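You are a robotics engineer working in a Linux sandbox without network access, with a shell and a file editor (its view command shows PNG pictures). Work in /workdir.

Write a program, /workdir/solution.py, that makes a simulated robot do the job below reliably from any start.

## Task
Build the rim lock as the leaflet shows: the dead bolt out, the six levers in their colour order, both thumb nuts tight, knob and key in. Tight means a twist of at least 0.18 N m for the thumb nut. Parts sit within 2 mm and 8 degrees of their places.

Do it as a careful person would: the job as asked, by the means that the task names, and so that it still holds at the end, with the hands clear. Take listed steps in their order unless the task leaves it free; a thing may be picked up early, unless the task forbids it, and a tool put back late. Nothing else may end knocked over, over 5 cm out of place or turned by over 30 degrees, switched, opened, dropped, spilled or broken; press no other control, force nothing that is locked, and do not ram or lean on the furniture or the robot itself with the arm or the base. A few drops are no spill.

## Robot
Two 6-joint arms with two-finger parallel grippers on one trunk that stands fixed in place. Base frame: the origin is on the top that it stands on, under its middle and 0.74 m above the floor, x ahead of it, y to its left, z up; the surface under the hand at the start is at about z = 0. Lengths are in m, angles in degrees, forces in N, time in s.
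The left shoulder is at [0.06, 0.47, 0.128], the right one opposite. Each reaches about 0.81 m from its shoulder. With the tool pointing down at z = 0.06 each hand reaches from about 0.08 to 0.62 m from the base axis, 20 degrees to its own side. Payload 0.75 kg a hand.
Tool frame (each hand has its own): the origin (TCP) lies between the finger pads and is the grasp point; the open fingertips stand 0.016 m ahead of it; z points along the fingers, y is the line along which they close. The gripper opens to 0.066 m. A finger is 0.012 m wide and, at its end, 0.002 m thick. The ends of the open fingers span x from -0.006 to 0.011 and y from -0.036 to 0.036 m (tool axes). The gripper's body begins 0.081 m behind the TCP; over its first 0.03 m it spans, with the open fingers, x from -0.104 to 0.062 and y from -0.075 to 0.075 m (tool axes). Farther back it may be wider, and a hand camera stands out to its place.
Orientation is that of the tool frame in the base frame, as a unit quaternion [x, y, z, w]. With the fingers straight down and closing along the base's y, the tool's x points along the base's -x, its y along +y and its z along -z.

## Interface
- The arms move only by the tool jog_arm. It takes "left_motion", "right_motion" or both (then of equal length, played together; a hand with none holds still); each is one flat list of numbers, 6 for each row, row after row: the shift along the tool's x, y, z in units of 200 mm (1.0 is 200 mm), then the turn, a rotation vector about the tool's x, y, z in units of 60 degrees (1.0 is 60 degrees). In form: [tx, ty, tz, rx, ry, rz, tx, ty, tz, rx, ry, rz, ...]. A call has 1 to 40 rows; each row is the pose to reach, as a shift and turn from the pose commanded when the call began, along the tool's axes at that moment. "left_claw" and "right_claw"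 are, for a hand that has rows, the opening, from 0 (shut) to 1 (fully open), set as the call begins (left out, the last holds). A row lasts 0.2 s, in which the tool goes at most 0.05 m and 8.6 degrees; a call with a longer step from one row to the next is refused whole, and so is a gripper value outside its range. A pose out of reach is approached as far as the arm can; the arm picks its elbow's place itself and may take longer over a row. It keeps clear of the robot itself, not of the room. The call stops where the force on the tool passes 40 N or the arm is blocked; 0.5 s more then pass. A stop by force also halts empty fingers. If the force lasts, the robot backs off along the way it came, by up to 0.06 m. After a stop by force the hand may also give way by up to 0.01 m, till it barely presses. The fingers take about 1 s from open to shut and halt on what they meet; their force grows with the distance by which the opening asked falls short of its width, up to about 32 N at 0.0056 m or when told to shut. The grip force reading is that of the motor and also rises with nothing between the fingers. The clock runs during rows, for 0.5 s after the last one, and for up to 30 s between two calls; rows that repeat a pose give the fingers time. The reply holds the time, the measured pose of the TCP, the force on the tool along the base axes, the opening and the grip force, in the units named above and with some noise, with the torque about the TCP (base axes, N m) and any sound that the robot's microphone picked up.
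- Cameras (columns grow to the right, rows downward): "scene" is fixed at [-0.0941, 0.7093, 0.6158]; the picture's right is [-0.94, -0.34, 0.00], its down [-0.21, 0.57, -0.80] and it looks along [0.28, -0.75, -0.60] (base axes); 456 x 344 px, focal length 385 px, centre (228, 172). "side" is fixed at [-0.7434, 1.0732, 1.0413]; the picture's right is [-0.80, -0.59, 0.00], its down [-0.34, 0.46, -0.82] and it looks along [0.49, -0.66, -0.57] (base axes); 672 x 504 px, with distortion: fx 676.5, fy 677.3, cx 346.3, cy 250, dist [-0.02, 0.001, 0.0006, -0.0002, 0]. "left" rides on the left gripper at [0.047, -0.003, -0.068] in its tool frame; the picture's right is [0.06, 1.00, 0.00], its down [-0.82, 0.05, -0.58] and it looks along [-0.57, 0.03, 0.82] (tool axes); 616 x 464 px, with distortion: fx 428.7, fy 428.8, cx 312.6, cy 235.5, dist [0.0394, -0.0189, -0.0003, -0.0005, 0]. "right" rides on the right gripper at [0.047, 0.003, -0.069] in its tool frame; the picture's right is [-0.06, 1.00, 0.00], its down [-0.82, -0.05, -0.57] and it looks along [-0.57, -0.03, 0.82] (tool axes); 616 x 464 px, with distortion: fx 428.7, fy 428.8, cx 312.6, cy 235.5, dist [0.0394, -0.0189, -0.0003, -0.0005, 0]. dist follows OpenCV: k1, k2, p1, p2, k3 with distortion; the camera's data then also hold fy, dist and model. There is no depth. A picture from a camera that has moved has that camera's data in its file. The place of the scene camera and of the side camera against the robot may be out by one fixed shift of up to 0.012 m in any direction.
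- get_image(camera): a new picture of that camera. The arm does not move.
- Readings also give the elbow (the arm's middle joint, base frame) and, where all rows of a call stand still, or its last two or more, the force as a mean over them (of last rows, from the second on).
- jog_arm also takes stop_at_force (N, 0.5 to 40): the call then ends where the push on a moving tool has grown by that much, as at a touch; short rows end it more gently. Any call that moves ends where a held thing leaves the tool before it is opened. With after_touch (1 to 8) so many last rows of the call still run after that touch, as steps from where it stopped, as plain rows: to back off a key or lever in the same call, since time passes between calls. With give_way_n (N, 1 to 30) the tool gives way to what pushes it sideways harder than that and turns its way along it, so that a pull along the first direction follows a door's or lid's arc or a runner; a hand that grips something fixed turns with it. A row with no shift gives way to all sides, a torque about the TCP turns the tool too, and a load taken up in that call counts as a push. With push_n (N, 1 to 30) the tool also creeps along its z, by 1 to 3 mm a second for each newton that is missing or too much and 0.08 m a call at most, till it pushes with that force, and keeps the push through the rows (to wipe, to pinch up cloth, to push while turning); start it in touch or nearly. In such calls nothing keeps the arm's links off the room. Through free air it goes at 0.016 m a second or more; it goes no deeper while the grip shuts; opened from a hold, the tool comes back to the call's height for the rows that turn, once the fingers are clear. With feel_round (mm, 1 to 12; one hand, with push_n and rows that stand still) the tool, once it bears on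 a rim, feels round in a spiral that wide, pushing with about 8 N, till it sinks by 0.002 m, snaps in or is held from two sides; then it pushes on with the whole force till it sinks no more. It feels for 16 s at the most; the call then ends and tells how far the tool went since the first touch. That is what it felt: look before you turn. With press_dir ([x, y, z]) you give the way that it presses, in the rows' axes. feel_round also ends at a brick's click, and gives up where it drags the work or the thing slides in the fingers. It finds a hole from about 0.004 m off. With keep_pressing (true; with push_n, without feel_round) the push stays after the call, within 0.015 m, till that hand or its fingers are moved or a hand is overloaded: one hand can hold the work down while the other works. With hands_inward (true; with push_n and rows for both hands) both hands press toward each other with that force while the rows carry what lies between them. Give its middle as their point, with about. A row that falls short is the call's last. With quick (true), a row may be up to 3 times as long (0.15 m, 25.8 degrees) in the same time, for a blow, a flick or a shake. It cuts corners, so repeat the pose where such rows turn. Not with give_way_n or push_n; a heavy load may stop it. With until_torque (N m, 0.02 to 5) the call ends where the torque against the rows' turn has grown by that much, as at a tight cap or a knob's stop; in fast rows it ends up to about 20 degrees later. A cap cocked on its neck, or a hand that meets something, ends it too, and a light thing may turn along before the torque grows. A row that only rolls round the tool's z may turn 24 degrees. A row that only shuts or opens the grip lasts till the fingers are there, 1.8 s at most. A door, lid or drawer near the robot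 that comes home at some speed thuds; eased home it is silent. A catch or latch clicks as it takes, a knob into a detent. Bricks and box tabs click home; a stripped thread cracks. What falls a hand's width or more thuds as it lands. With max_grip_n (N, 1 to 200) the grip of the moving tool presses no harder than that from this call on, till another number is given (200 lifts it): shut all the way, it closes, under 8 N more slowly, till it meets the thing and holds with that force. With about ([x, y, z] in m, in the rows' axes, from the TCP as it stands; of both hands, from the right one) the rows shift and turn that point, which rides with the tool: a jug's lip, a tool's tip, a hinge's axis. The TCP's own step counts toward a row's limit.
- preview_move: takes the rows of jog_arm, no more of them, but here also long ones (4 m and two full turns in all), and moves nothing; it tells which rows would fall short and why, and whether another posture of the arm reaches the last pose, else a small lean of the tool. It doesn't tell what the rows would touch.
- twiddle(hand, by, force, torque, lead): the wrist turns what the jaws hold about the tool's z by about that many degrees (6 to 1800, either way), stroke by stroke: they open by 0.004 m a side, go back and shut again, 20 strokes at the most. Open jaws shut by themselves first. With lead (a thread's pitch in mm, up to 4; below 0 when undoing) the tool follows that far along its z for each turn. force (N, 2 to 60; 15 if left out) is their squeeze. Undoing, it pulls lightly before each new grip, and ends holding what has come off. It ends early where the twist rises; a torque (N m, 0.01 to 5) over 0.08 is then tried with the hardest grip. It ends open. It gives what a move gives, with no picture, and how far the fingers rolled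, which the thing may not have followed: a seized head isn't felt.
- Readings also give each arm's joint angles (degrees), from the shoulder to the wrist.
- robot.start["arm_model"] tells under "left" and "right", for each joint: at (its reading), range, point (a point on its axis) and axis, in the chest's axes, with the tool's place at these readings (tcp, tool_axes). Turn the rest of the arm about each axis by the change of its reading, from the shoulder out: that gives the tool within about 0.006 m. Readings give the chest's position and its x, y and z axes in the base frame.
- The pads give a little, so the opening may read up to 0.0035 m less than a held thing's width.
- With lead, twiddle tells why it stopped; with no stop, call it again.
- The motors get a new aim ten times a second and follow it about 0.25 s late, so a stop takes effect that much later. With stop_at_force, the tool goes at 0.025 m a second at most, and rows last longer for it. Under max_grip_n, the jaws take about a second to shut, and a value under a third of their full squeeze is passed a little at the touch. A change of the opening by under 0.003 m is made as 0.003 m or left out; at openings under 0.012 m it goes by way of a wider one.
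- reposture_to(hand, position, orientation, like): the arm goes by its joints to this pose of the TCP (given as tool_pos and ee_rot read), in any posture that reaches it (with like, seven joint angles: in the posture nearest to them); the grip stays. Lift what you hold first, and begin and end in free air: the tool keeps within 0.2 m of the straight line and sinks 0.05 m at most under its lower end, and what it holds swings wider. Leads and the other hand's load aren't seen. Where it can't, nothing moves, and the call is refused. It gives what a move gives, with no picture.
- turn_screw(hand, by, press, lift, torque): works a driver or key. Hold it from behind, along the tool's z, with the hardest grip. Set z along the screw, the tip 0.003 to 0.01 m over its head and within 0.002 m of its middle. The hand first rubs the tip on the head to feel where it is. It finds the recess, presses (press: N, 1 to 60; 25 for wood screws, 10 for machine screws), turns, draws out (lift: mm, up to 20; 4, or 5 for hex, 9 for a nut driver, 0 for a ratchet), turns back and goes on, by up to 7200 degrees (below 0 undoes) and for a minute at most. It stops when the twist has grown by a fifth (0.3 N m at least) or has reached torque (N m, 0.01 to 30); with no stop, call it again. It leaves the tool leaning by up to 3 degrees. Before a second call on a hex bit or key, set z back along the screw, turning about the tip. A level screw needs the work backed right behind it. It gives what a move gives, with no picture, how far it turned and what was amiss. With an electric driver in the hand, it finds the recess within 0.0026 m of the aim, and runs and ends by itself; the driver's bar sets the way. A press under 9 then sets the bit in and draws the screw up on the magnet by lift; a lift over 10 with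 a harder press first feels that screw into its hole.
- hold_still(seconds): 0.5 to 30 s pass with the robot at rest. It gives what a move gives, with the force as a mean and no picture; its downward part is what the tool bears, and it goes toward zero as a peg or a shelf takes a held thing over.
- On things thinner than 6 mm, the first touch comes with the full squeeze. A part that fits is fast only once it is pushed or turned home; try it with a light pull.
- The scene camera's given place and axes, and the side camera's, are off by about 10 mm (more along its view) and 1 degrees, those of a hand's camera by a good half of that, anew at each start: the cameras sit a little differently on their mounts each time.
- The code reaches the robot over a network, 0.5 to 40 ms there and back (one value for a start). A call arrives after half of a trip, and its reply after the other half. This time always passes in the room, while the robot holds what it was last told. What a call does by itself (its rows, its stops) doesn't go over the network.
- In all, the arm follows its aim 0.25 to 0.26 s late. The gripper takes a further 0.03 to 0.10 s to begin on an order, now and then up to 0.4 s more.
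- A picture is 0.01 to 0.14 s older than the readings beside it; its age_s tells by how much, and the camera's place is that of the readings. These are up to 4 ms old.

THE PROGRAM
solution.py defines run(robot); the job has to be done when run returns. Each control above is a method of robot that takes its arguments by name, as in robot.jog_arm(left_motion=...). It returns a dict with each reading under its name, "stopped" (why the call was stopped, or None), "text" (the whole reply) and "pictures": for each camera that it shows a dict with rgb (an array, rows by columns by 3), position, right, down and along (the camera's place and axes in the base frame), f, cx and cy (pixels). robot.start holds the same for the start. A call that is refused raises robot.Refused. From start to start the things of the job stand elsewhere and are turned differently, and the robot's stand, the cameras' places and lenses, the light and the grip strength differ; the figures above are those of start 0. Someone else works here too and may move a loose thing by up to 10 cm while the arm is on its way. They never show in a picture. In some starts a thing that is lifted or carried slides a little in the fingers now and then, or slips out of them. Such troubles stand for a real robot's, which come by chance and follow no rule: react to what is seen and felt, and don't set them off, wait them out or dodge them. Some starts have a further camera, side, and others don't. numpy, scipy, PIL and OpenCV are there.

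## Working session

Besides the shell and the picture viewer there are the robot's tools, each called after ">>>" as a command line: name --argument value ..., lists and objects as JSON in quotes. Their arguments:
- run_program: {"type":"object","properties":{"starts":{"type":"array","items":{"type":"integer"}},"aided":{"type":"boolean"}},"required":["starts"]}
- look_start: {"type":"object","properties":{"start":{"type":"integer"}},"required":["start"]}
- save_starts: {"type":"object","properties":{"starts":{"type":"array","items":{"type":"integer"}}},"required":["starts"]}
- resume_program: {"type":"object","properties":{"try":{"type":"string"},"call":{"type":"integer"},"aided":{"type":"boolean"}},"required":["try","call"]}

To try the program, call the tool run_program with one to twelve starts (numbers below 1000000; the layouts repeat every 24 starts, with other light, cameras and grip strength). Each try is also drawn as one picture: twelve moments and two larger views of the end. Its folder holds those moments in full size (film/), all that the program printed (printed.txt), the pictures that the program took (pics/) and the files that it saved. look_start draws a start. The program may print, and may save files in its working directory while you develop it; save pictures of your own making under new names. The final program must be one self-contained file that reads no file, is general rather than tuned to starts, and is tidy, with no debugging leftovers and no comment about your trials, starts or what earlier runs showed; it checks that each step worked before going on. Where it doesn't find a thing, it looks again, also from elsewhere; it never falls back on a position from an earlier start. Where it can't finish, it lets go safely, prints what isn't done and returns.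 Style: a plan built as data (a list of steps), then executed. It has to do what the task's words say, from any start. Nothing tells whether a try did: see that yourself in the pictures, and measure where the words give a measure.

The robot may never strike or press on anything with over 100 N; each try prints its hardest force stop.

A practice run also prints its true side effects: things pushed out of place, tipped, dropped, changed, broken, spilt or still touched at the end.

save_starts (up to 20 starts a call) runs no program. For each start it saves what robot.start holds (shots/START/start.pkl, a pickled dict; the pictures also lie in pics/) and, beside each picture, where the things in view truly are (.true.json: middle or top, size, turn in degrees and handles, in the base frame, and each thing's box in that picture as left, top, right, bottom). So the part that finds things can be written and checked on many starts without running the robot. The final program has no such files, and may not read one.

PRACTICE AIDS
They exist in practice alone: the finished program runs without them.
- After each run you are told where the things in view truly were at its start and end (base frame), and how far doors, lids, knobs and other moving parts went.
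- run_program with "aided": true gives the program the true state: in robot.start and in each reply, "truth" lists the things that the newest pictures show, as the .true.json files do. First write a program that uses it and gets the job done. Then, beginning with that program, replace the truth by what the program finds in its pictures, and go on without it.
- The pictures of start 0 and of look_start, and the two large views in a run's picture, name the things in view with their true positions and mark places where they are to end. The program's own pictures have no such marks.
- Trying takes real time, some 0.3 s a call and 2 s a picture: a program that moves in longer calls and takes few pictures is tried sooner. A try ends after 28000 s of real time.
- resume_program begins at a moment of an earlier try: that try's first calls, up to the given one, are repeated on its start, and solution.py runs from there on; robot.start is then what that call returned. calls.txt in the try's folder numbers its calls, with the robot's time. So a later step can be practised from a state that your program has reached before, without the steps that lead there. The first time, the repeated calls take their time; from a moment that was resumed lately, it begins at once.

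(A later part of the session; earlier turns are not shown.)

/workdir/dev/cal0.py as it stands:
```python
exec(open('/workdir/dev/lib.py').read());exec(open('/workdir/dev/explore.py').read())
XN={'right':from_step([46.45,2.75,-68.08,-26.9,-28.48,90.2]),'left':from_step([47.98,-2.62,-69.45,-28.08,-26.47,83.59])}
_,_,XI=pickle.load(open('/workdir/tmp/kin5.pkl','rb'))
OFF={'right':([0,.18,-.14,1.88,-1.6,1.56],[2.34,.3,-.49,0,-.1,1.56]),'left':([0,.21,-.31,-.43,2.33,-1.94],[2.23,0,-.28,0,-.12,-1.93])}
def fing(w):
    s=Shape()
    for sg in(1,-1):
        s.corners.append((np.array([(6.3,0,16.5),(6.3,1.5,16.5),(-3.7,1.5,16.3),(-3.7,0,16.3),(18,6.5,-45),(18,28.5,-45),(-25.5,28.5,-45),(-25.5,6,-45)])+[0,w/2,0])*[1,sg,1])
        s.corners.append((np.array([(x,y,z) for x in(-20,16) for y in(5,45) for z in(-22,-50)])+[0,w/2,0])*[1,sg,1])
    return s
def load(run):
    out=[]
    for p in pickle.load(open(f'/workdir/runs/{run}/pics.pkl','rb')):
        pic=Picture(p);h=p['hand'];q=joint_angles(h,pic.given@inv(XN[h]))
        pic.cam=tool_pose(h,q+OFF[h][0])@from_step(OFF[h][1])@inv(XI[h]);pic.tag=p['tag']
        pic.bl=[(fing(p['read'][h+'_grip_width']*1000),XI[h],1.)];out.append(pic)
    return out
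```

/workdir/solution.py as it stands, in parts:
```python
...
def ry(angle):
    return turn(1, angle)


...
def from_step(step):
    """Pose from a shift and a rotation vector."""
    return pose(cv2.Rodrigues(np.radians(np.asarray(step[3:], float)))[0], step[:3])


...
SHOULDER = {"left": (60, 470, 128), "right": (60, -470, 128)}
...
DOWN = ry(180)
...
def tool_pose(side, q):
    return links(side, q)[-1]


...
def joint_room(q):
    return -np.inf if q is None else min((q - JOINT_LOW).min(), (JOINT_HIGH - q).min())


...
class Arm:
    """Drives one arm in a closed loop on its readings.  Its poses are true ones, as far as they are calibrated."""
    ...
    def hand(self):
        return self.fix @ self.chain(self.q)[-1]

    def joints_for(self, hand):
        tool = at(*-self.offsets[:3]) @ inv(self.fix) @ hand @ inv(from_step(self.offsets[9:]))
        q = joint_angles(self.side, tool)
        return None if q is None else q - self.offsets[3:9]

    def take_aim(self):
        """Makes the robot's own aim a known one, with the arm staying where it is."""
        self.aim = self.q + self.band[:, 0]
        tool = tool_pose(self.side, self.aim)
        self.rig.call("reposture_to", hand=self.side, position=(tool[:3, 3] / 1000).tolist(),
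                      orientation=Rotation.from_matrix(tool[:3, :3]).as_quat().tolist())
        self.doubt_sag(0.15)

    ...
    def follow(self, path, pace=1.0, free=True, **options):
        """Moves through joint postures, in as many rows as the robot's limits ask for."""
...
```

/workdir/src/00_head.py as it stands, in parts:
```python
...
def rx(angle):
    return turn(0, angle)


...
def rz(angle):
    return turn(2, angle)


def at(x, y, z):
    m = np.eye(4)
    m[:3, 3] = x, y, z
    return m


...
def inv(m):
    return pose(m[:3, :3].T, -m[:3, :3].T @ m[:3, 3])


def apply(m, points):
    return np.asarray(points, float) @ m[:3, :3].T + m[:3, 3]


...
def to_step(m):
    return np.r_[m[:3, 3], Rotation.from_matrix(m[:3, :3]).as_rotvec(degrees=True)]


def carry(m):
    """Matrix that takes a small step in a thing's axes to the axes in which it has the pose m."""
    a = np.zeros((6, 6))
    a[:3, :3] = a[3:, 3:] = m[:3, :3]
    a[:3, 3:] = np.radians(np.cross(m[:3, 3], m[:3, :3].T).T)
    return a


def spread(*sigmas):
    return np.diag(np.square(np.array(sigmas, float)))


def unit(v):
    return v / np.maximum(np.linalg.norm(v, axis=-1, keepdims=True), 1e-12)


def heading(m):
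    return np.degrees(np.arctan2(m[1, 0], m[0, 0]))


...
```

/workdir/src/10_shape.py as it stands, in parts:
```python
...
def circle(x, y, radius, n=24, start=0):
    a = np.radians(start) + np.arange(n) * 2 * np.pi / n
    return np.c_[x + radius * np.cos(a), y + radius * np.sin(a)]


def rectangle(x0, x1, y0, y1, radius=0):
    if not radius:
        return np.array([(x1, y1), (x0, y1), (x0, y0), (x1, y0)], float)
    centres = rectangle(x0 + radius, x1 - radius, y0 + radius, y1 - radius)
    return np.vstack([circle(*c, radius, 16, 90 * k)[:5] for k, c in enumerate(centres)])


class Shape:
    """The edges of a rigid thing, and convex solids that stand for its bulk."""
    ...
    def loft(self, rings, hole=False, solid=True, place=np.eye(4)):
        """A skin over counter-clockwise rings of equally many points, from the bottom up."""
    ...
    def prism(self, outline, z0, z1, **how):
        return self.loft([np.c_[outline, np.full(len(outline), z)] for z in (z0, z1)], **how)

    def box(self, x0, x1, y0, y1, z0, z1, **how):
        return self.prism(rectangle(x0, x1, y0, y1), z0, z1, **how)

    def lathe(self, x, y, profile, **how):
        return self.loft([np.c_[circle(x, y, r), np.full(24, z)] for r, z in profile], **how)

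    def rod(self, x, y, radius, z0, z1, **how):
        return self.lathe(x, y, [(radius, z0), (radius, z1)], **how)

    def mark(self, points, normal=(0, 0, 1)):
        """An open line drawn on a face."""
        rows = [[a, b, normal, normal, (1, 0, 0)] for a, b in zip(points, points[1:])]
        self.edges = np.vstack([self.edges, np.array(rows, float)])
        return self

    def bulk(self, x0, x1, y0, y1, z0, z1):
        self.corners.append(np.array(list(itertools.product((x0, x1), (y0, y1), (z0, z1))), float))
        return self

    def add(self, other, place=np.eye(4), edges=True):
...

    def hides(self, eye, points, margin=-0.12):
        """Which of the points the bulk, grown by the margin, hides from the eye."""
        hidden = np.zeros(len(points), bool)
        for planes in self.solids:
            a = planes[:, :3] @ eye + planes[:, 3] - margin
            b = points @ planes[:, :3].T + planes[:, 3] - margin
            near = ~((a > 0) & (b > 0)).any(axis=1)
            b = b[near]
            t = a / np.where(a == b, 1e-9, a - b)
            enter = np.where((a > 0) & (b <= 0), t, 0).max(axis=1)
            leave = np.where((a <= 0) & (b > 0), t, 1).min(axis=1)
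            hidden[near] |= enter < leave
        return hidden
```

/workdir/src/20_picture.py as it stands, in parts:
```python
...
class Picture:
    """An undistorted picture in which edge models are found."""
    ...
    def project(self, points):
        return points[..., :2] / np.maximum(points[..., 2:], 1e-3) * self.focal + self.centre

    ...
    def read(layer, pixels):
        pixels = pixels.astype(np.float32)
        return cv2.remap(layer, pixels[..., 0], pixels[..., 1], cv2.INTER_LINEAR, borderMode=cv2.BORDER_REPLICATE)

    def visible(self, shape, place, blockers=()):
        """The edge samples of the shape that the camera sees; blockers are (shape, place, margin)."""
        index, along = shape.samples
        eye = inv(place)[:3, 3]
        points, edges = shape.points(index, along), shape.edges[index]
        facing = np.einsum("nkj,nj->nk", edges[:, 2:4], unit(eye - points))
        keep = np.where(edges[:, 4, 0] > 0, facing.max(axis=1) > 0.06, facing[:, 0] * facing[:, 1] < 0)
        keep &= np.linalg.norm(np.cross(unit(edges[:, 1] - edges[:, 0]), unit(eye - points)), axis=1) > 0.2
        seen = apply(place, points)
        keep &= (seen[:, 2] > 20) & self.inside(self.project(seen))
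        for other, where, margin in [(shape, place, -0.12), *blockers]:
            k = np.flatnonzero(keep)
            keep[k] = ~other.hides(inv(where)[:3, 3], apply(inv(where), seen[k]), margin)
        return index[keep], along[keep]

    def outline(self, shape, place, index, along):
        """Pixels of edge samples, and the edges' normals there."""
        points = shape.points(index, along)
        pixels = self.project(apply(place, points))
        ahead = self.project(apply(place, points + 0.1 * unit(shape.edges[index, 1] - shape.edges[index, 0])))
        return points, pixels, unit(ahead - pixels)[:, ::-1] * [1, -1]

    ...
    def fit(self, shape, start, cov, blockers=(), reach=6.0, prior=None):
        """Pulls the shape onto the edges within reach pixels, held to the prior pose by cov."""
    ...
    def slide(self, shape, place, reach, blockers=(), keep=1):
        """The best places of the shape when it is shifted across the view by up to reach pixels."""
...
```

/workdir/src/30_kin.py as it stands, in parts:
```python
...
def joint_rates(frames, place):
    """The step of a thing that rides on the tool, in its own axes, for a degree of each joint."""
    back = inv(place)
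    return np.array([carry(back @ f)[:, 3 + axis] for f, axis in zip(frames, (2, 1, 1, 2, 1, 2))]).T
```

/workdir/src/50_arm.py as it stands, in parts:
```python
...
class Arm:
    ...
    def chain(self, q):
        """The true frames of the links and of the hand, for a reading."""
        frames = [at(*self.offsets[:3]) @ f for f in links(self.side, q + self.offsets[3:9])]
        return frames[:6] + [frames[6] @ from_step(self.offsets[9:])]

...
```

```bash
cd /workdir; python3 - <<'EOF'
s=open('src/10_shape.py').read()
s=s.replace('''    def hides(self, eye, points, margin=-0.12):''','''    def seen_from(self, eye, most=2000):
        """The edge samples that face the eye and that the thing's own bulk leaves in sight."""
        index, along = self.samples
        points, edges = self.points(index, along), self.edges[index]
        toward = unit(eye - points)
        facing = np.einsum("nkj,nj->nk", edges[:, 2:4], toward)
        keep = np.where(edges[:, 4, 0] > 0, facing.max(axis=1) > 0.06, facing[:, 0] * facing[:, 1] < 0)
        keep = np.flatnonzero(keep & (np.abs(np.sum(unit(edges[:, 1] - edges[:, 0]) * toward, axis=1)) < 0.98))
        keep = keep[np.linspace(0, len(keep) - 1, min(len(keep), most)).astype(int)]
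        keep = keep[~self.hides(eye, points[keep])]
        return index[keep], along[keep]

    def hides(self, eye, points, margin=-0.12):''')
open('src/10_shape.py','w').write(s)
s=open('src/20_picture.py').read()
a=s.index("    def visible(");b=s.index("    def outline(")
s=s[:a]+'''    def clear(self, seen, blockers):
        """Which points, given in the camera, are in the picture and behind no blocker: (shape, place, margin)."""
        keep = (seen[:, 2] > 20) & self.inside(self.project(seen))
        for other, where, margin in blockers:
            k = np.flatnonzero(keep)
            keep[k] = ~other.hides(inv(where)[:3, 3], apply(inv(where), seen[k]), margin)
        return keep

    def visible(self, shape, place, blockers=()):
        index, along = shape.seen_from(inv(place)[:3, 3])
        keep = self.clear(apply(place, shape.points(index, along)), blockers)
        return index[keep], along[keep]

'''+s[b:]
open('src/20_picture.py','w').write(s)
EOF
cat > src/25_chart.py <<'EOF'
class Chart:
    """A picture laid flat on a level plane, as maps of how surely an edge of each direction runs there."""

    DIRECTIONS = 12

    def __init__(self, picture, camera, centre, reach, cell, blockers=()):
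        self.eye, self.centre, self.cell = camera[:3, 3], np.array(centre, float), cell
        self.half = int(np.ceil(reach / cell))
        steps = np.arange(-self.half, self.half + 1) * cell
        grid = self.centre + np.stack([*np.meshgrid(steps, steps), np.zeros((len(steps),) * 2)], axis=-1)
        seen = apply(inv(camera), grid)
        blur = 0.5 * cell * picture.focal[0] / np.linalg.norm(self.centre - self.eye)
        source = cv2.GaussianBlur(picture.rgb, (0, 0), blur) if blur > 0.7 else picture.rgb
        self.rgb = picture.read(source, picture.project(seen))
        coarse = seen[::3, ::3]
        valid = picture.clear(coarse.reshape(-1, 3), blockers).reshape(coarse.shape[:2]).astype(np.uint8)
        self.valid = cv2.resize(cv2.erode(valid, None), grid.shape[:2], interpolation=cv2.INTER_NEAREST) > 0
        gx, gy = (cv2.Scharr(self.rgb, cv2.CV_32F, *d) / 32 for d in ((1, 0), (0, 1)))
        faint = 0.6 + 1.6 * picture.grain / max(1.0, blur) + 0.025 * self.rgb.mean(axis=2)
        angles = np.arange(self.DIRECTIONS) * np.pi / self.DIRECTIONS
        slopes = np.array([np.linalg.norm(gx * np.cos(a) + gy * np.sin(a), axis=2) for a in angles], np.float32)
        clean = np.maximum(slopes - 1.3 * np.roll(slopes, self.DIRECTIONS // 2, axis=0), 0) ** 2
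        self.maps = []
        for sure in clean / (clean + faint ** 2) * self.valid:
            sure = cv2.GaussianBlur(cv2.dilate(sure, np.ones((2, 2), np.uint8), anchor=(0, 0)), (0, 0), 0.7)
            sure = cv2.warpAffine(sure, np.float32([[1, 0, 0.5], [0, 1, 0.5]]), sure.shape)
            self.maps.append(np.where(self.valid, sure - 0.7 * cv2.GaussianBlur(sure, (0, 0), 6), 0.1))

    def flatten(self, points):
        """Where points in the room show on the chart, in cells."""
        rays = points - self.eye
        flat = self.eye + rays * ((self.centre[2] - self.eye[2]) / rays[:, 2:])
        return (flat - self.centre)[:, :2] / self.cell + self.half

    def sweep(self, shape, places, reach, keep=3):
        """The best matches, as (score, place), when each of the places is shifted level by up to reach."""
        n, found = int(np.ceil(reach / self.cell)), []
        maps = np.pad(np.array(self.maps, np.float32), ((0, 0), (n, n), (n, n)), constant_values=0.1)
        for place in places:
            index, along = shape.seen_from(apply(inv(place), self.eye), most=160)
            cells = self.flatten(apply(place, shape.points(index, along)))
            ahead = self.flatten(apply(place, shape.points(index, along + 0.01))) - cells
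            bins = np.round(np.arctan2(ahead[:, 0], -ahead[:, 1]) / np.pi * self.DIRECTIONS).astype(int)
            score = np.zeros((2 * n + 1, 2 * n + 1), np.float32)
            for (x, y), k in zip(np.clip(np.round(cells).astype(int), 0, 2 * self.half), bins % self.DIRECTIONS):
                score += maps[k, y:y + 2 * n + 1, x:x + 2 * n + 1]
            peaks = np.argwhere(score >= cv2.dilate(score, np.ones((7, 7), np.uint8)))
            for y, x in peaks[np.argsort(-score[tuple(peaks.T)])[:keep]]:
                found.append((score[y, x] / max(len(index), 1), at((x - n) * self.cell, (y - n) * self.cell, 0) @ place))
        return sorted(found, key=lambda match: -match[0])


EOF
cat > src/40_models.py <<'EOF'
# ---------------------------------------------------------------- the robot's fingers and the lock's case

def fingers_shape(width):
    shape = Shape()
    for sign in (1, -1):
        def side(points):
            return (np.array(points, float) + [0, width / 2, 0]) * [1, sign, 1]
        root = [(16.38, 4.49, -25), (16.78, 19.81, -25), (-16.09, 19.81, -25), (-16.09, 3.94, -25)]
        tip = [(8.55, 0, 16.42), (8.55, 1.51, 16.49), (-1.36, 1.51, 16.3), (-1.36, -0.11, 16.3)]
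        finger = Shape().loft(side([root, tip])[:, ::sign], solid=False)
        finger.edges = finger.edges[finger.edges[:, :2, 2].max(axis=1) > -25]
        shape.add(finger.mark(side([(6.83, 4.2, -25), (2.25, 1.78, -1.1), (-6.32, 4.13, -25)]), (0, -sign, 0)))
    return shape


def fingers_bulk(width):
    shape = Shape()
    for sign in (1, -1):
        blade = [(x, y, 16.5) for x in (-1.4, 8.6) for y in (0, 1.5)]
        blade += [(x, y, -45) for x in (-23.2, 20.5) for y in (6, 28.7)]
        carriage = list(itertools.product((-18, 18), (5, 45), (-24, -60)))
        shape.corners += [(np.array(part) + [0, width / 2, 0]) * [1, sign, 1] for part in (blade, carriage)]
    return shape


def case_shape():
    """The case on its base plate, with the origin in the middle of the top of its walls."""
    s, plate, floor = Shape(), -26.65, FLOOR
    s.prism(rectangle(-92.1, 92.1, -58.1, 58.1, 2), -32, plate)
    for a, b in itertools.product((-1, 1), repeat=2):
        s.prism(circle(82 * a, 47 * b, 4.33, 6, 30), plate, -22.3, solid=False)
        end = 40 if a == b == 1 else 30
        bracket = np.array([(69.1, 53.1), (45.9, 53.1), (45.9, 46.3), (62.3, 46.3), (62.3, end), (69.1, end)])
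        s.prism((bracket * [a, b])[::a * b], plate, -16.6, solid=False)
    inside = [(62, -17.4), (58.9, -17.4), (58.9, -42.9), (-58.9, -42.9), (-58.9, 42.9), (58.9, 42.9), (58.9, 38.4)]
    s.prism(np.vstack([[(62, 38.4)], rectangle(-62.05, 62.05, -46.05, 46.05, 2.5), inside]), floor, 0, solid=False)
    for x0, x1, y0, y1 in ((-61, 61, 43, 46), (-61, 61, -46, -43), (-62, -59, -43, 43), (59, 62, -43, -17.5),
                           (59, 62, 38.5, 43)):
        s.bulk(x0, x1, y0, y1, plate, 0)
    s.bulk(-61, 62, -45, 45, plate, floor).box(58.9, 62.05, 5.4, 17.65, floor, 0)
    s.mark([(62, -17.4, floor), (62, 5.4, floor)]).mark([(62, 17.65, floor), (62, 38.4, floor)])
    s.mark(np.c_[circle(*FOLLOWER_HOLE, 6.43)[[*range(24), 0]], np.full(25, floor)])
    for stud in STUDS:
        s.rod(*stud, 5.07, floor, 0).lathe(*stud, [(2.22, 0), (2.22, 11), (1.6, 12)])
    s.rod(*PIVOT, 1.75, floor, 0).rod(*KEY_PIN, 1.57, floor, -4.1).box(-51.15, -47.5, 20.9, 35.1, floor, -3.5)
    cradle = [(-7.8, floor), (7.8, floor), (7.8, -9.2), (5, -9.2), (5, -14.9), (-5, -14.9), (-5, -9.2), (-7.8, -9.2)]
    for x in (-19.5, -43.05):
        s.prism(np.array(cradle), x - 2.4, x + 2.4, place=at(0, 28, 0) @ rz(90) @ rx(90), solid=False)
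        s.bulk(x - 2.4, x + 2.4, 20.2, 35.8, floor, -14.9)
    return s


CASE_HEIGHT, FLOOR = 32.0, -22.45
PIVOT, KEY_PIN, FOLLOWER_HOLE, STUDS = (-34, -6), (-2.05, -29.6), (8, 28), ((47, -33), (-48, -33))


EOF
cat > src/55_calib.py <<'EOF'
# ---------------------------------------------------------------- calibration

ARM_SPREAD = np.array([0.3, 0.3, 1.0, 0.5, 1.0, 1.0, 3.0, 3.0, 3.0, 0.7, 0.4, 0.6, 0.3, 0.3, 0.3])
ARM_SLACK = spread(0.3, 0.3, 0.3, 0.08, 0.08, 0.08)  # what the arm's model leaves unexplained, in the hand's axes


def with_slack(info, thing_in_hand):
    """What a fit says about the arm's model, given that the model is not exact."""
    a = carry(inv(thing_in_hand))
    return info @ np.linalg.inv(np.eye(6) + a @ ARM_SLACK @ a.T @ info)


def calibrate(arms, fixtures, sightings):
    """Fits the arms' offsets and the places of the fixtures, which stand level, to all sightings of them."""
    column = {arm: 15 * k for k, arm in enumerate(arms)}
    column.update({thing: 15 * len(arms) + 3 * k for k, thing in enumerate(fixtures)})
    stiff = np.r_[np.tile(ARM_SPREAD ** -2, len(arms)), np.full(3 * len(fixtures), 1e-5)]
    for _ in range(8):
        normal = np.diag(stiff)
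        pull = -stiff * np.r_[np.ravel([arm.offsets for arm in arms]), np.zeros(3 * len(fixtures))]
        for arm, q, thing, in_hand, info in sightings:
            frames, back = arm.chain(q), inv(thing.place)
            miss = to_step(back @ frames[-1] @ in_hand)
            rates = np.zeros((6, len(stiff)))
            rates[:, column[arm]:column[arm] + 15] = np.c_[carry(back)[:, :3], joint_rates(frames, thing.place),
                                                           carry(back @ frames[-1])]
            rates[[0, 1, 5], column[thing] + np.arange(3)] = -1
            weighed = rates.T @ info / np.sqrt(1 + miss @ info @ miss / 15)
            normal, pull = normal + weighed @ rates, pull - weighed @ miss
        step = np.linalg.solve(normal, pull)
        for arm in arms:
            arm.offsets = arm.offsets + step[column[arm]:column[arm] + 15]
        for thing in fixtures:
            x, y, angle = step[column[thing]:column[thing] + 3]
            thing.place = thing.place @ at(x, y, 0) @ rz(angle)
        if np.abs(step).max() < 0.03:
            break


EOF
cat > tmp/t1.py <<'EOF'
exec(open('/workdir/dev/cal0.py').read())
import time
P=[p for p in pickle.load(open('runs/005_start0/pics.pkl','rb')) if p['tag'] in('first','wide')]
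case=case_shape();ims=[]
for p in P[:12]:
    pic=Picture(p);h=p['hand'];cam=pic.given
    bl=[(fingers_bulk(66),inv(XN[h]),6)]
    t=time.time()
    ch=Chart(pic,cam,(170,30,20),200,2.5,bl);t1=time.time()
    c=ch.sweep(case,[at(170,30,32)@rz(a) for a in range(0,360,6)],80,keep=1);t2=time.time()
    out=[]
    for sc,M in c[:4]:
        f=pic.fit(case,inv(cam)@M,spread(10,10,10,4,4,4),bl,reach=20);out.append((round(sc,2),round(heading(M)),round(f.score,2)))
    print(p['tag'],out,round(t1-t,2),round(t2-t1,2),round(time.time()-t2,2))
EOF
python3 tmp/t1.py
```

```text
first [(np.float32(0.31), -84, 0.69), (np.float32(0.28), 90, 0.18), (np.float32(0.27), -90, 0.68), (np.float32(0.26), 96, 0.19)] 0.03 0.15 0.21
wide [(np.float32(0.33), -84, 0.63), (np.float32(0.32), -90, 0.62), (np.float32(0.26), 90, 0.4), (np.float32(0.26), 96, 0.4)] 0.02 0.15 0.21
wide [(np.float32(0.3), -84, 0.69), (np.float32(0.26), -78, 0.2), (np.float32(0.25), -90, 0.69), (np.float32(0.25), -72, 0.15)] 0.02 0.15 0.19
wide [(np.float32(0.37), -84, 0.65), (np.float32(0.35), -90, 0.66), (np.float32(0.27), 90, 0.18), (np.float32(0.27), -78, 0.65)] 0.02 0.15 0.24
wide [(np.float32(0.33), -84, 0.63), (np.float32(0.28), -90, 0.63), (np.float32(0.26), -78, 0.27), (np.float32(0.25), 96, 0.22)] 0.02 0.15 0.23
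wide [(np.float32(0.36), -84, 0.72), (np.float32(0.33), -90, 0.72), (np.float32(0.29), 96, 0.23), (np.float32(0.28), -78, 0.71)] 0.02 0.15 0.22
wide [(np.float32(0.36), -84, 0.69), (np.float32(0.32), -90, 0.69), (np.float32(0.28), -78, 0.69), (np.float32(0.27), 90, 0.24)] 0.02 0.15 0.23
wide [(np.float32(0.3), -84, 0.63), (np.float32(0.28), -78, 0.31), (np.float32(0.27), 108, 0.12), (np.float32(0.26), -72, 0.22)] 0.02 0.15 0.22
wide [(np.float32(0.35), -84, 0.66), (np.float32(0.3), -90, 0.66), (np.float32(0.27), -78, 0.66), (np.float32(0.25), 96, 0.2)] 0.02 0.14 0.19
wide [(np.float32(0.4), -84, 0.63), (np.float32(0.35), -90, 0.63), (np.float32(0.32), -78, 0.36), (np.float32(0.28), 90, 0.3)] 0.02 0.15 0.22
wide [(np.float32(0.37), -84, 0.67), (np.float32(0.29), -90, 0.67), (np.float32(0.28), -72, 0.17), (np.float32(0.28), 90, 0.18)] 0.02 0.15 0.23
wide [(np.float32(0.34), -84, 0.72), (np.float32(0.3), -90, 0.73), (np.float32(0.27), -78, 0.24), (np.float32(0.24), 96, 0.15)] 0.02 0.14 0.21
```

```bash
cd /workdir; cat > dev/rig0.py <<'EOF'
import pickle,time
class Thing:
    def __init__(s,name,shape): s.name,s.shape,s.place=name,shape,None
class Rig0:
    def __init__(s,robot):
        s.robot=robot;s.arms={h:Arm(s,h) for h in('left','right')};s.pics=[];s.sightings=[];s.case=Thing('case',case_shape())
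        for a in s.arms.values():
            a.read(robot.start);pic=Picture(robot.start['pictures'][a.side]);a.X=inv(a.hand)@pic.given
            sh=fingers_shape(a.width);best=None
            for dz in range(-16,17,4):
                for sc,M in pic.slide(sh,at(0,0,dz)@inv(a.X),70):
                    f=pic.fit(sh,M,spread(3,3,3,.5,.5,.5),reach=8)
                    if best is None or f.score>best.score: best=f
            a.camera=inv(best.place);a.cov=np.linalg.inv(np.linalg.inv(spread(5,5,5,.5,.5,.5))+best.info);print(a.side,best.score,to_step(inv(a.X)@a.camera).round(1))
    def call(s,name,**kw):
        r=getattr(s.robot,name)(**kw)
        for a in s.arms.values(): a.read(r)
        s.last=r
        return r
    def look(s,a,tag,case=False):
        r=s.robot.get_image(camera=a.side);shot=r['pictures'][a.side];pic=Picture(shot)
        if case:
            f=pic.fit(fingers_shape(a.width),inv(a.camera),a.cov+spread(.1,.1,.1,.02,.02,.02),reach=3)
            if f.score>.5: a.camera=inv(f.place);a.cov=np.linalg.inv(np.linalg.inv(a.cov)+f.info)
            bl=[(fingers_bulk(a.width),inv(a.camera),1.5)];cam=a.hand@a.camera
            if not any(x[0] is a for x in s.sightings):
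                ch=Chart(pic,cam,(170,0,20),200,2.5,bl)
                c=ch.sweep(s.case.shape,[at(170,0,32)@rz(k) for k in range(0,360,6)],80,keep=1)
                f=max((pic.fit(s.case.shape,inv(cam)@M,spread(10,10,10,4,4,4),bl,reach=20) for _,M in c[:4]),key=lambda f:f.score)
                if s.case.place is None: M=cam@f.place;s.case.place=at(*M[:2,3],32)@rz(heading(M))
            else:
                P=inv(cam)@s.case.place
                f=max((pic.fit(s.case.shape,M,spread(5,5,5,3,3,3),bl,reach=12) for _,M in pic.slide(s.case.shape,P,30,bl,2)),key=lambda f:f.score)
            e=to_step(inv(s.case.place)@cam@f.place)
            if f.score>.45:
                ih=a.camera@f.place;s.sightings.append((a,a.q.copy(),s.case,ih,with_slack(f.info,ih)));calibrate(list(s.arms.values()),[s.case],s.sightings)
            print(a.side,round(f.score,2),e.round(1),to_step(inv(tool_pose(a.side,a.q)@a.X)@pic.given).round(1),file=LOGF)
        s.pics.append(dict(shot,tag=tag,side=a.side,q=a.q.copy(),width=a.width,other=s.arms['left' if a.side=='right' else 'right'].q.copy(),truth=r.get('truth')))
    def save(s):
        for p in s.pics:
            a=s.arms[p['side']];p['cam']=a.chain(p['q'])[-1]@a.camera;p['Y']=a.camera
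            o=s.arms['left' if a.side=='right' else 'right'];p['otherhand']=o.chain(p['other'])[-1]
        pickle.dump(dict(pics=s.pics,case=s.case.place,off={h:a.offsets for h,a in s.arms.items()}),open('pics.pkl','wb'))
        for a in s.arms.values(): print(a.side,a.offsets.round(2))
HANDPTS=np.array([[x,y,z] for x in(-6,11) for y in(-36,36) for z in(16,)]+[[x,y,z] for x in(-104,-20,62) for y in(-75,0,75) for z in(-81,-111)]+[[x,y,-50] for y in(-25,25) for x in(40,75)]+[[x,y,-25] for y in(-60,60) for x in(-18,18)])
LOGF=open('log.txt','w')
def view(a,c,az,tilt,dist,up=.15):
    """hand pose whose camera sees c at dist, the tool's x toward az, pitched by tilt"""
    G=rz(az)@ry(tilt)@rx(180)
    cam=G@a.camera;ray=cam[:3,:3]@unit(np.array([0,-up,1]))
    return at(*(np.array(c)-ray*dist-cam[:3,3]))@G
def safe(R,a,G,low):
    q=a.joints_for(G)
    if joint_room(q)<6 or q[2]<25: return False
    P=apply(G,HANDPTS);e=apply(inv(R.case.place if R.case.place is not None else at(170,0,32)@rz(-90)),P)
    sh=np.array(SHOULDER[a.side])
    return P[:,2].min()>low and np.hypot(P[:,0],P[:,1]).min()>75 and np.hypot(*G[:2,3])>100 and ((e[:,1]-.5*P[:,2]>150)&(abs(e[:,0])<300)).sum()==0 and np.hypot(*(P[:,:2]-sh[:2]).T).min()>130
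def go(a,G,high=135):
    A=a.hand;path=[]
    up=lambda M:at(0,0,max(0,high-apply(M,HANDPTS)[:,2].min()))@M
    for M in(up(A),up(G)):
        q=a.joints_for(M)
        if joint_room(q)>3: path.append(q)
    a.follow(path+[a.joints_for(G)])
def start(robot):
    R=Rig0(robot)
    for a in R.arms.values(): a.take_aim()
    R.park={'left':at(200,340,230)@DOWN,'right':at(200,-340,230)@DOWN}
    for a in R.arms.values(): a.follow([a.joints_for(R.park[a.side])])
    for a in R.arms.values():
        sg=-1 if a.side=='right' else 1
        for az,tilt,d in((90,-15,300),(90,10,220),(150,0,230),(30,-10,230),(-30,0,250),(-80,-10,240),(130,-25,200),(60,-20,190)):
            c=(170,0,20) if R.case.place is None else R.case.place[:3,3]-[0,0,12]
            G=view(a,c,az*sg,tilt,d)
            if not safe(R,a,G,85): print('skip',az,file=LOGF);continue
            go(a,G,110);R.look(a,'cal',True)
        go(a,R.park[a.side])
    return R
EOF
cat > dev/x_parts.py <<'EOF'
def run(robot):
  R=start(robot)
  try:
    T={}
    for t in robot.start['truth']['things'] if isinstance(robot.start['truth'],dict) and 'things' in robot.start['truth'] else robot.start['truth']:
        T.setdefault(t['name'],[]).append(np.array(t['centre'])*1000)
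    tall=T.get('door knob',[])+T.get('pipe key',[])
    full=abs(T['dead bolt'][0][0]-41)<.6
    names=['thumb nut','key bush','knob follower','door knob']+(['dead bolt','latch bolt','latch spring','pipe key','packing washer','red-marked lever','black-marked lever','purple-marked lever','rim lock cover'] if full else [])
    if full: T['packing washer']=[np.array([153,-293,22.])]
    last=None
    for n in names:
        for c in T.get(n,[])[:2]:
            a=R.arms['left' if c[1]>60 else 'right']
            if last not in(None,a): go(last,R.park[last.side])
            last=a;got=[];sg=-1 if a.side=='right' else 1
            for az,tilt in((90,-20),(150,15),(210,0),(270,12),(30,10),(-30,-10),(120,25),(60,25),(180,25),(0,25)):
                for d in(125,145,170,200):
                    d+=35*(n in('dead bolt','rim lock cover','door knob'))
                    G=view(a,c,az*sg,tilt,d)
                    P=apply(G,HANDPTS);near=min([np.hypot(*(P[P[:,2]<95,:2]-t[:2]).T).min(initial=999) for t in tall]+[999])
                    if safe(R,a,G,52 if near>55 else 88): go(a,G,100);R.look(a,n);got.append(d);break
                if len(got)>=(6 if full else 4): break
            print(n,got,file=LOGF)
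    go(last,R.park[last.side])
    if full:
        L,A=R.arms['left'],R.arms['right']
        for az in(180,90,0):
            go(L,at(230,120,150)@rz(az)@rx(180))
            G=view(A,(230,120,200),-90,35,300)
            if joint_room(A.joints_for(G))>2: A.follow([A.joints_for(G)]);R.look(A,'hand')
        go(L,R.park['left'])
        for c,az,tilt in(((0,0,120),-20,25),((0,0,120),-70,25),((60,-470,40),60,0),((420,0,100),-150,15),((420,-100,100),180,0)):
            G=view(A,c,az,tilt,330)
            if joint_room(A.joints_for(G))>2 and apply(G,HANDPTS)[:,2].min()>100: go(A,G,150);R.look(A,'room')
  finally: R.save()
EOF
cat src/*.py dev/rig0.py dev/x_parts.py > solution.py; python3 -c "
import solution,numpy as np
from solution import *
class A: camera=from_step([46.45,2.75,-68.08,-26.9,-28.48,90.2])
np.set_printoptions(precision=2,suppress=True)
for t in(-20,0,20): G=view(A,(0,0,0),0,t,100);print(G[:3],(G@A.camera)[:3,2])
"; rm log.txt
```

```text
[[ 0.94 -0.    0.34 -9.02]
 [ 0.   -1.   -0.    0.16]
 [ 0.34  0.   -0.94 19.46]] [-0.26  0.03 -0.97]
[[ 1.    0.    0.   -1.82]
 [ 0.   -1.   -0.    0.16]
 [ 0.    0.   -1.   21.37]] [-0.57  0.03 -0.82]
[[ 0.94  0.   -0.34  5.6 ]
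 [ 0.   -1.   -0.    0.16]
 [-0.34  0.   -0.94 20.7 ]] [-0.82  0.03 -0.57]
```

>>> run_program --starts '[0,8,12,13,20]' --aided true

```text
start 0: the program ran to its end; ended at 358 s after 174 calls; force stops 0; side effects: none; picture: runs/011_start0/film.png
truly, at the start (base frame, m): dead bolt middle [0.041, -0.192, 0.031], turned -94.0 degrees; red-marked lever middle [0.099, 0.195, 0.021], turned -79.0 degrees; white-marked lever middle [0.024, 0.28, 0.021], turned -79.0 degrees; blue-marked lever middle [0.156, 0.206, 0.021], turned -79.0 degrees; black-marked lever middle [0.081, 0.291, 0.021], turned -79.0 degrees; green-marked lever middle [0.042, 0.184, 0.021], turned -79.0 degrees; purple-marked lever middle [0.137, 0.302, 0.021], turned -79.0 degrees; key bush middle [0.262, -0.268, 0.017], turned 88.0 degrees; latch bolt middle [0.097, -0.197, 0.029], turned -94.0 degrees; knob follower middle [0.132, -0.358, 0.012], turned 155.0 degrees; latch spring middle [0.035, -0.298, 0.016], turned 176.0 degrees; rim lock cover middle [0.276, 0.269, 0.03], turned -86.0 degrees; door knob middle [0.263, -0.068, 0.034], turned -87.0 degrees; pipe key middle [0.157, -0.23, 0.042], turned -94.0 degrees; thumb nut middle [0.239, -0.138, 0.007], turned 15.0 degrees; thumb nut middle [0.194, -0.426, 0.007], turned -40.0 degrees
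truly, at the end (base frame, m): dead bolt middle [0.041, -0.192, 0.031], turned -94.0 degrees; red-marked lever middle [0.099, 0.195, 0.021], turned -79.0 degrees; white-marked lever middle [0.024, 0.28, 0.021], turned -79.0 degrees; blue-marked lever middle [0.156, 0.206, 0.021], turned -79.0 degrees; black-marked lever middle [0.081, 0.291, 0.021], turned -79.0 degrees; green-marked lever middle [0.042, 0.184, 0.021], turned -79.0 degrees; purple-marked lever middle [0.137, 0.302, 0.021], turned -79.0 degrees; packing washer middle [0.153, -0.297, 0.022], turned -94.0 degrees; key bush middle [0.262, -0.268, 0.017], turned 88.0 degrees; latch bolt middle [0.097, -0.197, 0.029], turned -94.0 degrees; knob follower middle [0.132, -0.358, 0.012], turned 155.0 degrees; latch spring middle [0.035, -0.298, 0.016], turned 176.0 degrees; rim lock cover middle [0.276, 0.269, 0.03], turned -86.0 degrees; door knob middle [0.263, -0.068, 0.034], turned -87.0 degrees; pipe key middle [0.157, -0.23, 0.042], turned -94.0 degrees; thumb nut middle [0.239, -0.138, 0.007], turned 15.0 degrees
left 0.7859519695119591 [ 1.6 -2.2  8.1 -0.3 -0.1 -0.1]
right 0.7945520528217709 [ 6.5 -3.3 -8.3 -0.4  0.5  0.3]
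left [ 0.02  0.29 -0.35  1.02  0.2  -0.15 -0.51  2.18 -3.77 -0.34 -0.07  0.16
  0.06 -0.09 -0.04]
right [-0.02 -0.29 -0.55  0.01 -0.09  0.06  1.94 -1.59  3.05 -0.27  0.1   0.22
  0.03 -0.13  0.03]

start 8: the program ran to its end; ended at 106 s after 49 calls; force stops 0; side effects: none; picture: runs/011_start8/film.png
truly, at the start (base frame, m): dead bolt middle [0.042, -0.205, 0.031], turned -100.0 degrees; red-marked lever middle [0.098, 0.199, 0.021], turned -78.0 degrees; white-marked lever middle [0.021, 0.283, 0.021], turned -78.0 degrees; blue-marked lever middle [0.155, 0.211, 0.021], turned -78.0 degrees; black-marked lever middle [0.078, 0.295, 0.021], turned -78.0 degrees; green-marked lever middle [0.041, 0.187, 0.021], turned -78.0 degrees; purple-marked lever middle [0.135, 0.307, 0.021], turned -78.0 degrees; packing washer middle [0.142, -0.321, 0.022], turned -100.0 degrees; key bush middle [0.068, 0.014, 0.005], turned -126.0 degrees; latch bolt middle [0.097, -0.215, 0.029], turned -100.0 degrees; knob follower middle [0.224, -0.242, 0.01], turned -167.0 degrees; latch spring middle [0.024, -0.31, 0.016], turned 170.0 degrees; rim lock cover middle [0.295, 0.199, 0.03], turned -104.0 degrees; door knob middle [0.29, -0.317, 0.023], turned 68.0 degrees; pipe key middle [0.153, -0.255, 0.042], turned -100.0 degrees; thumb nut middle [0.326, 0.02, 0.007], turned 38.0 degrees
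truly, at the end (base frame, m): dead bolt middle [0.042, -0.205, 0.031], turned -100.0 degrees; red-marked lever middle [0.098, 0.199, 0.021], turned -78.0 degrees; white-marked lever middle [0.021, 0.283, 0.021], turned -78.0 degrees; blue-marked lever middle [0.155, 0.211, 0.021], turned -78.0 degrees; black-marked lever middle [0.078, 0.295, 0.021], turned -78.0 degrees; green-marked lever middle [0.041, 0.187, 0.021], turned -78.0 degrees; purple-marked lever middle [0.135, 0.307, 0.021], turned -78.0 degrees; packing washer middle [0.142, -0.321, 0.022], turned -100.0 degrees; key bush middle [0.068, 0.014, 0.005], turned -126.0 degrees; latch bolt middle [0.097, -0.215, 0.029], turned -100.0 degrees; knob follower middle [0.224, -0.242, 0.01], turned -167.0 degrees; latch spring middle [0.024, -0.31, 0.016], turned 170.0 degrees; rim lock cover middle [0.295, 0.199, 0.03], turned -104.0 degrees; door knob middle [0.29, -0.317, 0.023], turned 68.0 degrees; pipe key middle [0.153, -0.255, 0.042], turned -100.0 degrees; thumb nut middle [0.326, 0.02, 0.007], turned 38.0 degrees
left 0.7924643965306026 [ 0.1 -1.7  0.6  0.1 -0.1  0.3]
right 0.7776876936683075 [ 0.8 -4.2 -0.3  0.6 -0.1 -0.3]
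left [-0.04  0.08 -0.67 -1.15  0.12 -0.29  2.38 -0.67 -0.93 -0.16  0.13  0.18
  0.08 -0.14 -0.01]
right [ 0.04 -0.08 -0.84 -0.84 -0.33  0.06  2.09  0.39  0.35 -0.32  0.34  0.15
  0.02 -0.11  0.  ]

start 12: the program ran to its end; ended at 118 s after 58 calls; force stops 0; side effects: none; picture: runs/011_start12/film.png
truly, at the start (base frame, m): dead bolt middle [0.037, -0.198, 0.031], turned -91.0 degrees; red-marked lever middle [0.074, 0.185, 0.021], turned -86.0 degrees; white-marked lever middle [0.009, 0.279, 0.021], turned -86.0 degrees; blue-marked lever middle [0.132, 0.19, 0.021], turned -86.0 degrees; black-marked lever middle [0.067, 0.283, 0.021], turned -86.0 degrees; green-marked lever middle [0.016, 0.181, 0.021], turned -86.0 degrees; purple-marked lever middle [0.125, 0.287, 0.021], turned -86.0 degrees; packing washer middle [0.153, -0.296, 0.022], turned -91.0 degrees; key bush middle [0.255, -0.151, 0.007], turned 29.0 degrees; latch bolt middle [0.093, -0.199, 0.029], turned -91.0 degrees; knob follower middle [-0.028, -0.155, 0.008], turned -80.0 degrees; latch spring middle [0.036, -0.304, 0.016], turned 179.0 degrees; rim lock cover middle [0.292, 0.26, 0.03], turned -115.0 degrees; door knob middle [-0.025, -0.215, 0.034], turned -70.0 degrees; pipe key middle [0.154, -0.229, 0.042], turned -91.0 degrees; thumb nut middle [0.269, -0.072, 0.007], turned 70.0 degrees
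truly, at the end (base frame, m): dead bolt middle [0.037, -0.198, 0.031], turned -91.0 degrees; red-marked lever middle [0.074, 0.185, 0.021], turned -86.0 degrees; white-marked lever middle [0.009, 0.279, 0.021], turned -86.0 degrees; blue-marked lever middle [0.132, 0.19, 0.021], turned -86.0 degrees; black-marked lever middle [0.067, 0.283, 0.021], turned -86.0 degrees; green-marked lever middle [0.016, 0.181, 0.021], turned -86.0 degrees; purple-marked lever middle [0.125, 0.287, 0.021], turned -86.0 degrees; packing washer middle [0.153, -0.296, 0.022], turned -91.0 degrees; key bush middle [0.255, -0.151, 0.007], turned 29.0 degrees; latch bolt middle [0.093, -0.199, 0.029], turned -91.0 degrees; knob follower middle [-0.028, -0.155, 0.008], turned -80.0 degrees; latch spring middle [0.036, -0.304, 0.016], turned 179.0 degrees; rim lock cover middle [0.292, 0.26, 0.03], turned -115.0 degrees; door knob middle [-0.025, -0.215, 0.034], turned -70.0 degrees; pipe key middle [0.154, -0.229, 0.042], turned -91.0 degrees; thumb nut middle [0.269, -0.072, 0.007], turned 70.0 degrees
left 0.8282850285842839 [ 3.   2.7  7.3 -0.1  0.5 -0.1]
right 0.8178339202242928 [ 1.5 -5.4 -6.2  0.5  0.5  0.1]
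left [-0.01  0.32 -1.13  0.4  -0.42  0.25 -0.72  0.94  2.96 -0.38 -0.03  0.34
  0.1  -0.22  0.03]
right [ 0.01 -0.32 -0.83 -0.72 -0.36  0.54  2.57  0.02  1.71 -0.33  0.17  0.31
  0.01 -0.14  0.02]

start 13: the program ran to its end; ended at 125 s after 62 calls; force stops 0; side effects: none; picture: runs/011_start13/film.png
truly, at the start (base frame, m): dead bolt middle [0.062, -0.213, 0.031], turned -89.0 degrees; red-marked lever middle [0.079, 0.197, 0.021], turned -96.0 degrees; white-marked lever middle [0.032, 0.3, 0.021], turned -96.0 degrees; blue-marked lever middle [0.137, 0.19, 0.021], turned -96.0 degrees; black-marked lever middle [0.09, 0.294, 0.021], turned -96.0 degrees; green-marked lever middle [0.022, 0.203, 0.021], turned -96.0 degrees; purple-marked lever middle [0.148, 0.288, 0.021], turned -96.0 degrees; packing washer middle [0.181, -0.308, 0.022], turned -89.0 degrees; key bush middle [-0.024, -0.255, 0.005], turned 68.0 degrees; latch bolt middle [0.118, -0.213, 0.029], turned -89.0 degrees; knob follower middle [0.335, -0.207, 0.012], turned -56.0 degrees; latch spring middle [0.063, -0.319, 0.016], turned -179.0 degrees; rim lock cover middle [0.306, 0.23, 0.03], turned -81.0 degrees; door knob middle [0.345, -0.333, 0.034], turned -11.0 degrees; pipe key middle [0.18, -0.241, 0.042], turned -89.0 degrees; thumb nut middle [0.299, -0.107, 0.007], turned -164.0 degrees
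truly, at the end (base frame, m): dead bolt middle [0.062, -0.213, 0.031], turned -89.0 degrees; red-marked lever middle [0.079, 0.197, 0.021], turned -96.0 degrees; white-marked lever middle [0.032, 0.3, 0.021], turned -96.0 degrees; blue-marked lever middle [0.137, 0.19, 0.021], turned -96.0 degrees; black-marked lever middle [0.09, 0.294, 0.021], turned -96.0 degrees; green-marked lever middle [0.022, 0.203, 0.021], turned -96.0 degrees; purple-marked lever middle [0.148, 0.288, 0.021], turned -96.0 degrees; packing washer middle [0.181, -0.308, 0.022], turned -89.0 degrees; key bush middle [-0.024, -0.255, 0.005], turned 68.0 degrees; latch bolt middle [0.118, -0.213, 0.029], turned -89.0 degrees; knob follower middle [0.335, -0.207, 0.012], turned -56.0 degrees; latch spring middle [0.063, -0.319, 0.016], turned -179.0 degrees; rim lock cover middle [0.306, 0.23, 0.03], turned -81.0 degrees; door knob middle [0.345, -0.333, 0.034], turned -11.0 degrees; pipe key middle [0.18, -0.241, 0.042], turned -89.0 degrees; thumb nut middle [0.299, -0.107, 0.007], turned -164.0 degrees
left 0.794777333558766 [-4.8  3.  -8.2 -0.2  0.2 -0.6]
right 0.8763658823407031 [ 1.8 -4.4  0.1  0.9 -0.2 -0.1]
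left [-0.07 -0.38 -0.02 -2.72  0.79 -0.28  6.71 -0.07 -0.97  0.12  0.21 -0.32
  0.04 -0.07 -0.01]
right [ 0.07  0.38 -0.25 -0.51  0.15 -0.51  1.06  2.14  2.02  0.14  0.17 -0.27
 -0.05 -0.1   0.02]

start 20: the program ran to its end; ended at 149 s after 70 calls; force stops 0; side effects: none; picture: runs/011_start20/film.png
truly, at the start (base frame, m): dead bolt middle [0.057, -0.205, 0.031], turned -90.0 degrees; red-marked lever middle [0.088, 0.178, 0.021], turned -94.0 degrees; white-marked lever middle [0.038, 0.28, 0.021], turned -94.0 degrees; blue-marked lever middle [0.146, 0.173, 0.021], turned -94.0 degrees; black-marked lever middle [0.096, 0.275, 0.021], turned -94.0 degrees; green-marked lever middle [0.031, 0.182, 0.021], turned -94.0 degrees; purple-marked lever middle [0.154, 0.271, 0.021], turned -94.0 degrees; key bush middle [0.253, -0.374, 0.005], turned 164.0 degrees; latch bolt middle [0.113, -0.205, 0.029], turned -90.0 degrees; knob follower middle [0.208, -0.274, 0.024], turned 76.0 degrees; latch spring middle [0.057, -0.311, 0.016], turned -180.0 degrees; rim lock cover middle [0.312, 0.206, 0.03], turned -93.0 degrees; door knob middle [-0.016, -0.292, 0.034], turned -108.0 degrees; pipe key middle [0.175, -0.235, 0.042], turned -90.0 degrees; thumb nut middle [0.335, -0.37, 0.007], turned 125.0 degrees; thumb nut middle [0.245, -0.217, 0.012], turned 85.0 degrees
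truly, at the end (base frame, m): dead bolt middle [0.057, -0.205, 0.031], turned -90.0 degrees; red-marked lever middle [0.088, 0.178, 0.021], turned -94.0 degrees; white-marked lever middle [0.038, 0.28, 0.021], turned -94.0 degrees; blue-marked lever middle [0.146, 0.173, 0.021], turned -94.0 degrees; black-marked lever middle [0.096, 0.275, 0.021], turned -94.0 degrees; green-marked lever middle [0.031, 0.182, 0.021], turned -94.0 degrees; purple-marked lever middle [0.154, 0.271, 0.021], turned -94.0 degrees; packing washer middle [0.175, -0.302, 0.022], turned -90.0 degrees; key bush middle [0.253, -0.374, 0.005], turned 164.0 degrees; latch bolt middle [0.113, -0.205, 0.029], turned -90.0 degrees; knob follower middle [0.208, -0.274, 0.024], turned 76.0 degrees; latch spring middle [0.057, -0.311, 0.016], turned -180.0 degrees; rim lock cover middle [0.312, 0.206, 0.03], turned -93.0 degrees; door knob middle [-0.016, -0.292, 0.034], turned -108.0 degrees; pipe key middle [0.175, -0.235, 0.042], turned -90.0 degrees; thumb nut middle [0.335, -0.37, 0.007], turned 125.0 degrees
left 0.7955707254080373 [ 5.2  3.5  2.1 -0.5  0.1 -0.1]
right 0.8533716987015548 [ -0.7  -3.5 -12.7   0.3  -0.2  -0.1]
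left [ 0.02 -0.26  0.05 -0.18  0.45 -0.08 -0.11 -0.02  4.14 -0.1   0.02 -0.17
  0.05 -0.07  0.04]
right [-0.02  0.26 -0.54  1.1   0.41 -0.23 -3.37  0.57  1.13 -0.13  0.07 -0.06
  0.03 -0.1   0.01]
```

```bash
cd /workdir; cat runs/011_start0/log.txt; for s in 8 12; do cat runs/011_start$s/log.txt; done
```

```text
skip 90
left 0.61 [ 0.  -0.   5.3  1.9 -1.9  0. ] [-0.3  0.1 -0.1 -0.1 -0.  -0.1]
skip 150
skip 30
left 0.66 [-2.9  6.2  1.2 -0.6 -0.1 -0.4] [-0.1 -0.1  0.1 -0.1  0.1  0.1]
skip -80
skip 130
left 0.65 [-0.1  0.1  0.2 -0.1  0.  -0. ] [-0.1  0.   0.1 -0.1 -0.1 -0. ]
right 0.7 [ 9.4 14.3  1.4  0.6 -2.1  3.4] [ 0.   0.4 -0.3  0.   0.1  0.1]
right 0.68 [ 1.2 -0.9 -1.1  0.1 -0.  -0.1] [ 0.   0.2 -0.3 -0.   0.1  0.1]
skip 150
skip 30
right 0.62 [-0.8  0.6  0.3 -0.  -0.1  0. ] [ 0.2  0.1 -0.  -0.1  0.   0.1]
skip -80
skip 130
right 0.68 [-0.2  0.3  0.4 -0.1 -0.   0. ] [ 0.3  0.  -0.1  0.   0.1  0.1]
thumb nut [170, 170, 200, 200, 200, 200]
thumb nut []
key bush [170, 170, 145, 170, 145, 145]
knob follower []
door knob [160, 180, 180, 180, 180, 160]
dead bolt [160, 160, 160, 160, 160, 160]
latch bolt [170, 145, 200, 170, 145, 200]
latch spring []
pipe key [170, 170, 170, 170, 200, 200]
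packing washer [145, 200, 170, 200]
red-marked lever [145, 125, 145, 125, 145, 145]
black-marked lever [125]
purple-marked lever [125, 170, 200]
rim lock cover [160, 160, 160, 160, 160, 160]
skip 90
left 0.62 [ 0.  -0.  -1.1 -2.2  0.3  0. ] [ 0.  -0.1  0.1  0.2  0.   0.1]
skip 150
skip 30
left 0.63 [-0.1  2.1  0.7 -0.3 -0.3 -0.3] [-0.  -0.1  0.   0.2 -0.2 -0.1]
skip -80
skip 130
left 0.66 [-0.2  0.1 -0.5  0.1  0.1 -0.2] [ 0.  -0.1 -0.2  0.3 -0.  -0.1]
skip 90
right 0.72 [ 2.8 -6.8 -2.3  2.1 -0.7  0.4] [-0.1  0.1 -0.   0.1 -0.2 -0.2]
skip 150
skip 30
right 0.66 [-0.6  0.6 -0.5  0.2 -0.2  0.1] [-0.2  0.2 -0.4  0.3 -0.1 -0.1]
skip -80
skip 130
right 0.68 [ 0.3  0.1 -0.1 -0.3 -0.2  0. ] [-0.2 -0.1 -0.1  0.1 -0.2 -0.1]
thumb nut [170, 200, 145, 170]
key bush [200]
knob follower [200, 200, 170, 145]
door knob [180, 180, 180, 180]
left 0.7 [ 0.   0.  -0.4  1.8 -0.3  0. ] [-0.1 -0.   0.2 -0.   0.  -0. ]
left 0.65 [ 0.4  0.8  0.8 -0.9 -0.2  0.8] [ 0.1 -0.   0.  -0.1 -0.  -0. ]
skip 150
skip 30
left 0.68 [ 0.2  0.6  0.   0.3  0.2 -0.1] [-0.1  0.1  0.1 -0.1  0.1 -0. ]
skip -80
skip 130
left 0.71 [-0.8  0.3 -0.3  0.1 -0.   0.1] [ 0.   0.3  0.3 -0.   0.   0. ]
right 0.73 [-2.  11.8  1.   2.  -0.6  2. ] [-0.1  0.2 -0.5 -0.1  0.   0.1]
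right 0.71 [ 1.2 -0.9 -1.2  0.2  0.   0.1] [ 0.   0.1  0.  -0.   0.   0. ]
skip 150
skip 30
right 0.67 [-0.8  0.6  0.1 -0.  -0.2 -0. ] [ 0.3 -0.   0.1 -0.1 -0.   0. ]
skip -80
skip 130
right 0.71 [-0.1  0.3  0.3 -0.2 -0.1  0. ] [ 0.1  0.2 -0.  -0.1  0.   0.1]
thumb nut [170, 170, 170, 170]
key bush [170, 170, 170, 170]
knob follower [200, 200, 200]
door knob [205, 180, 160, 180]
```

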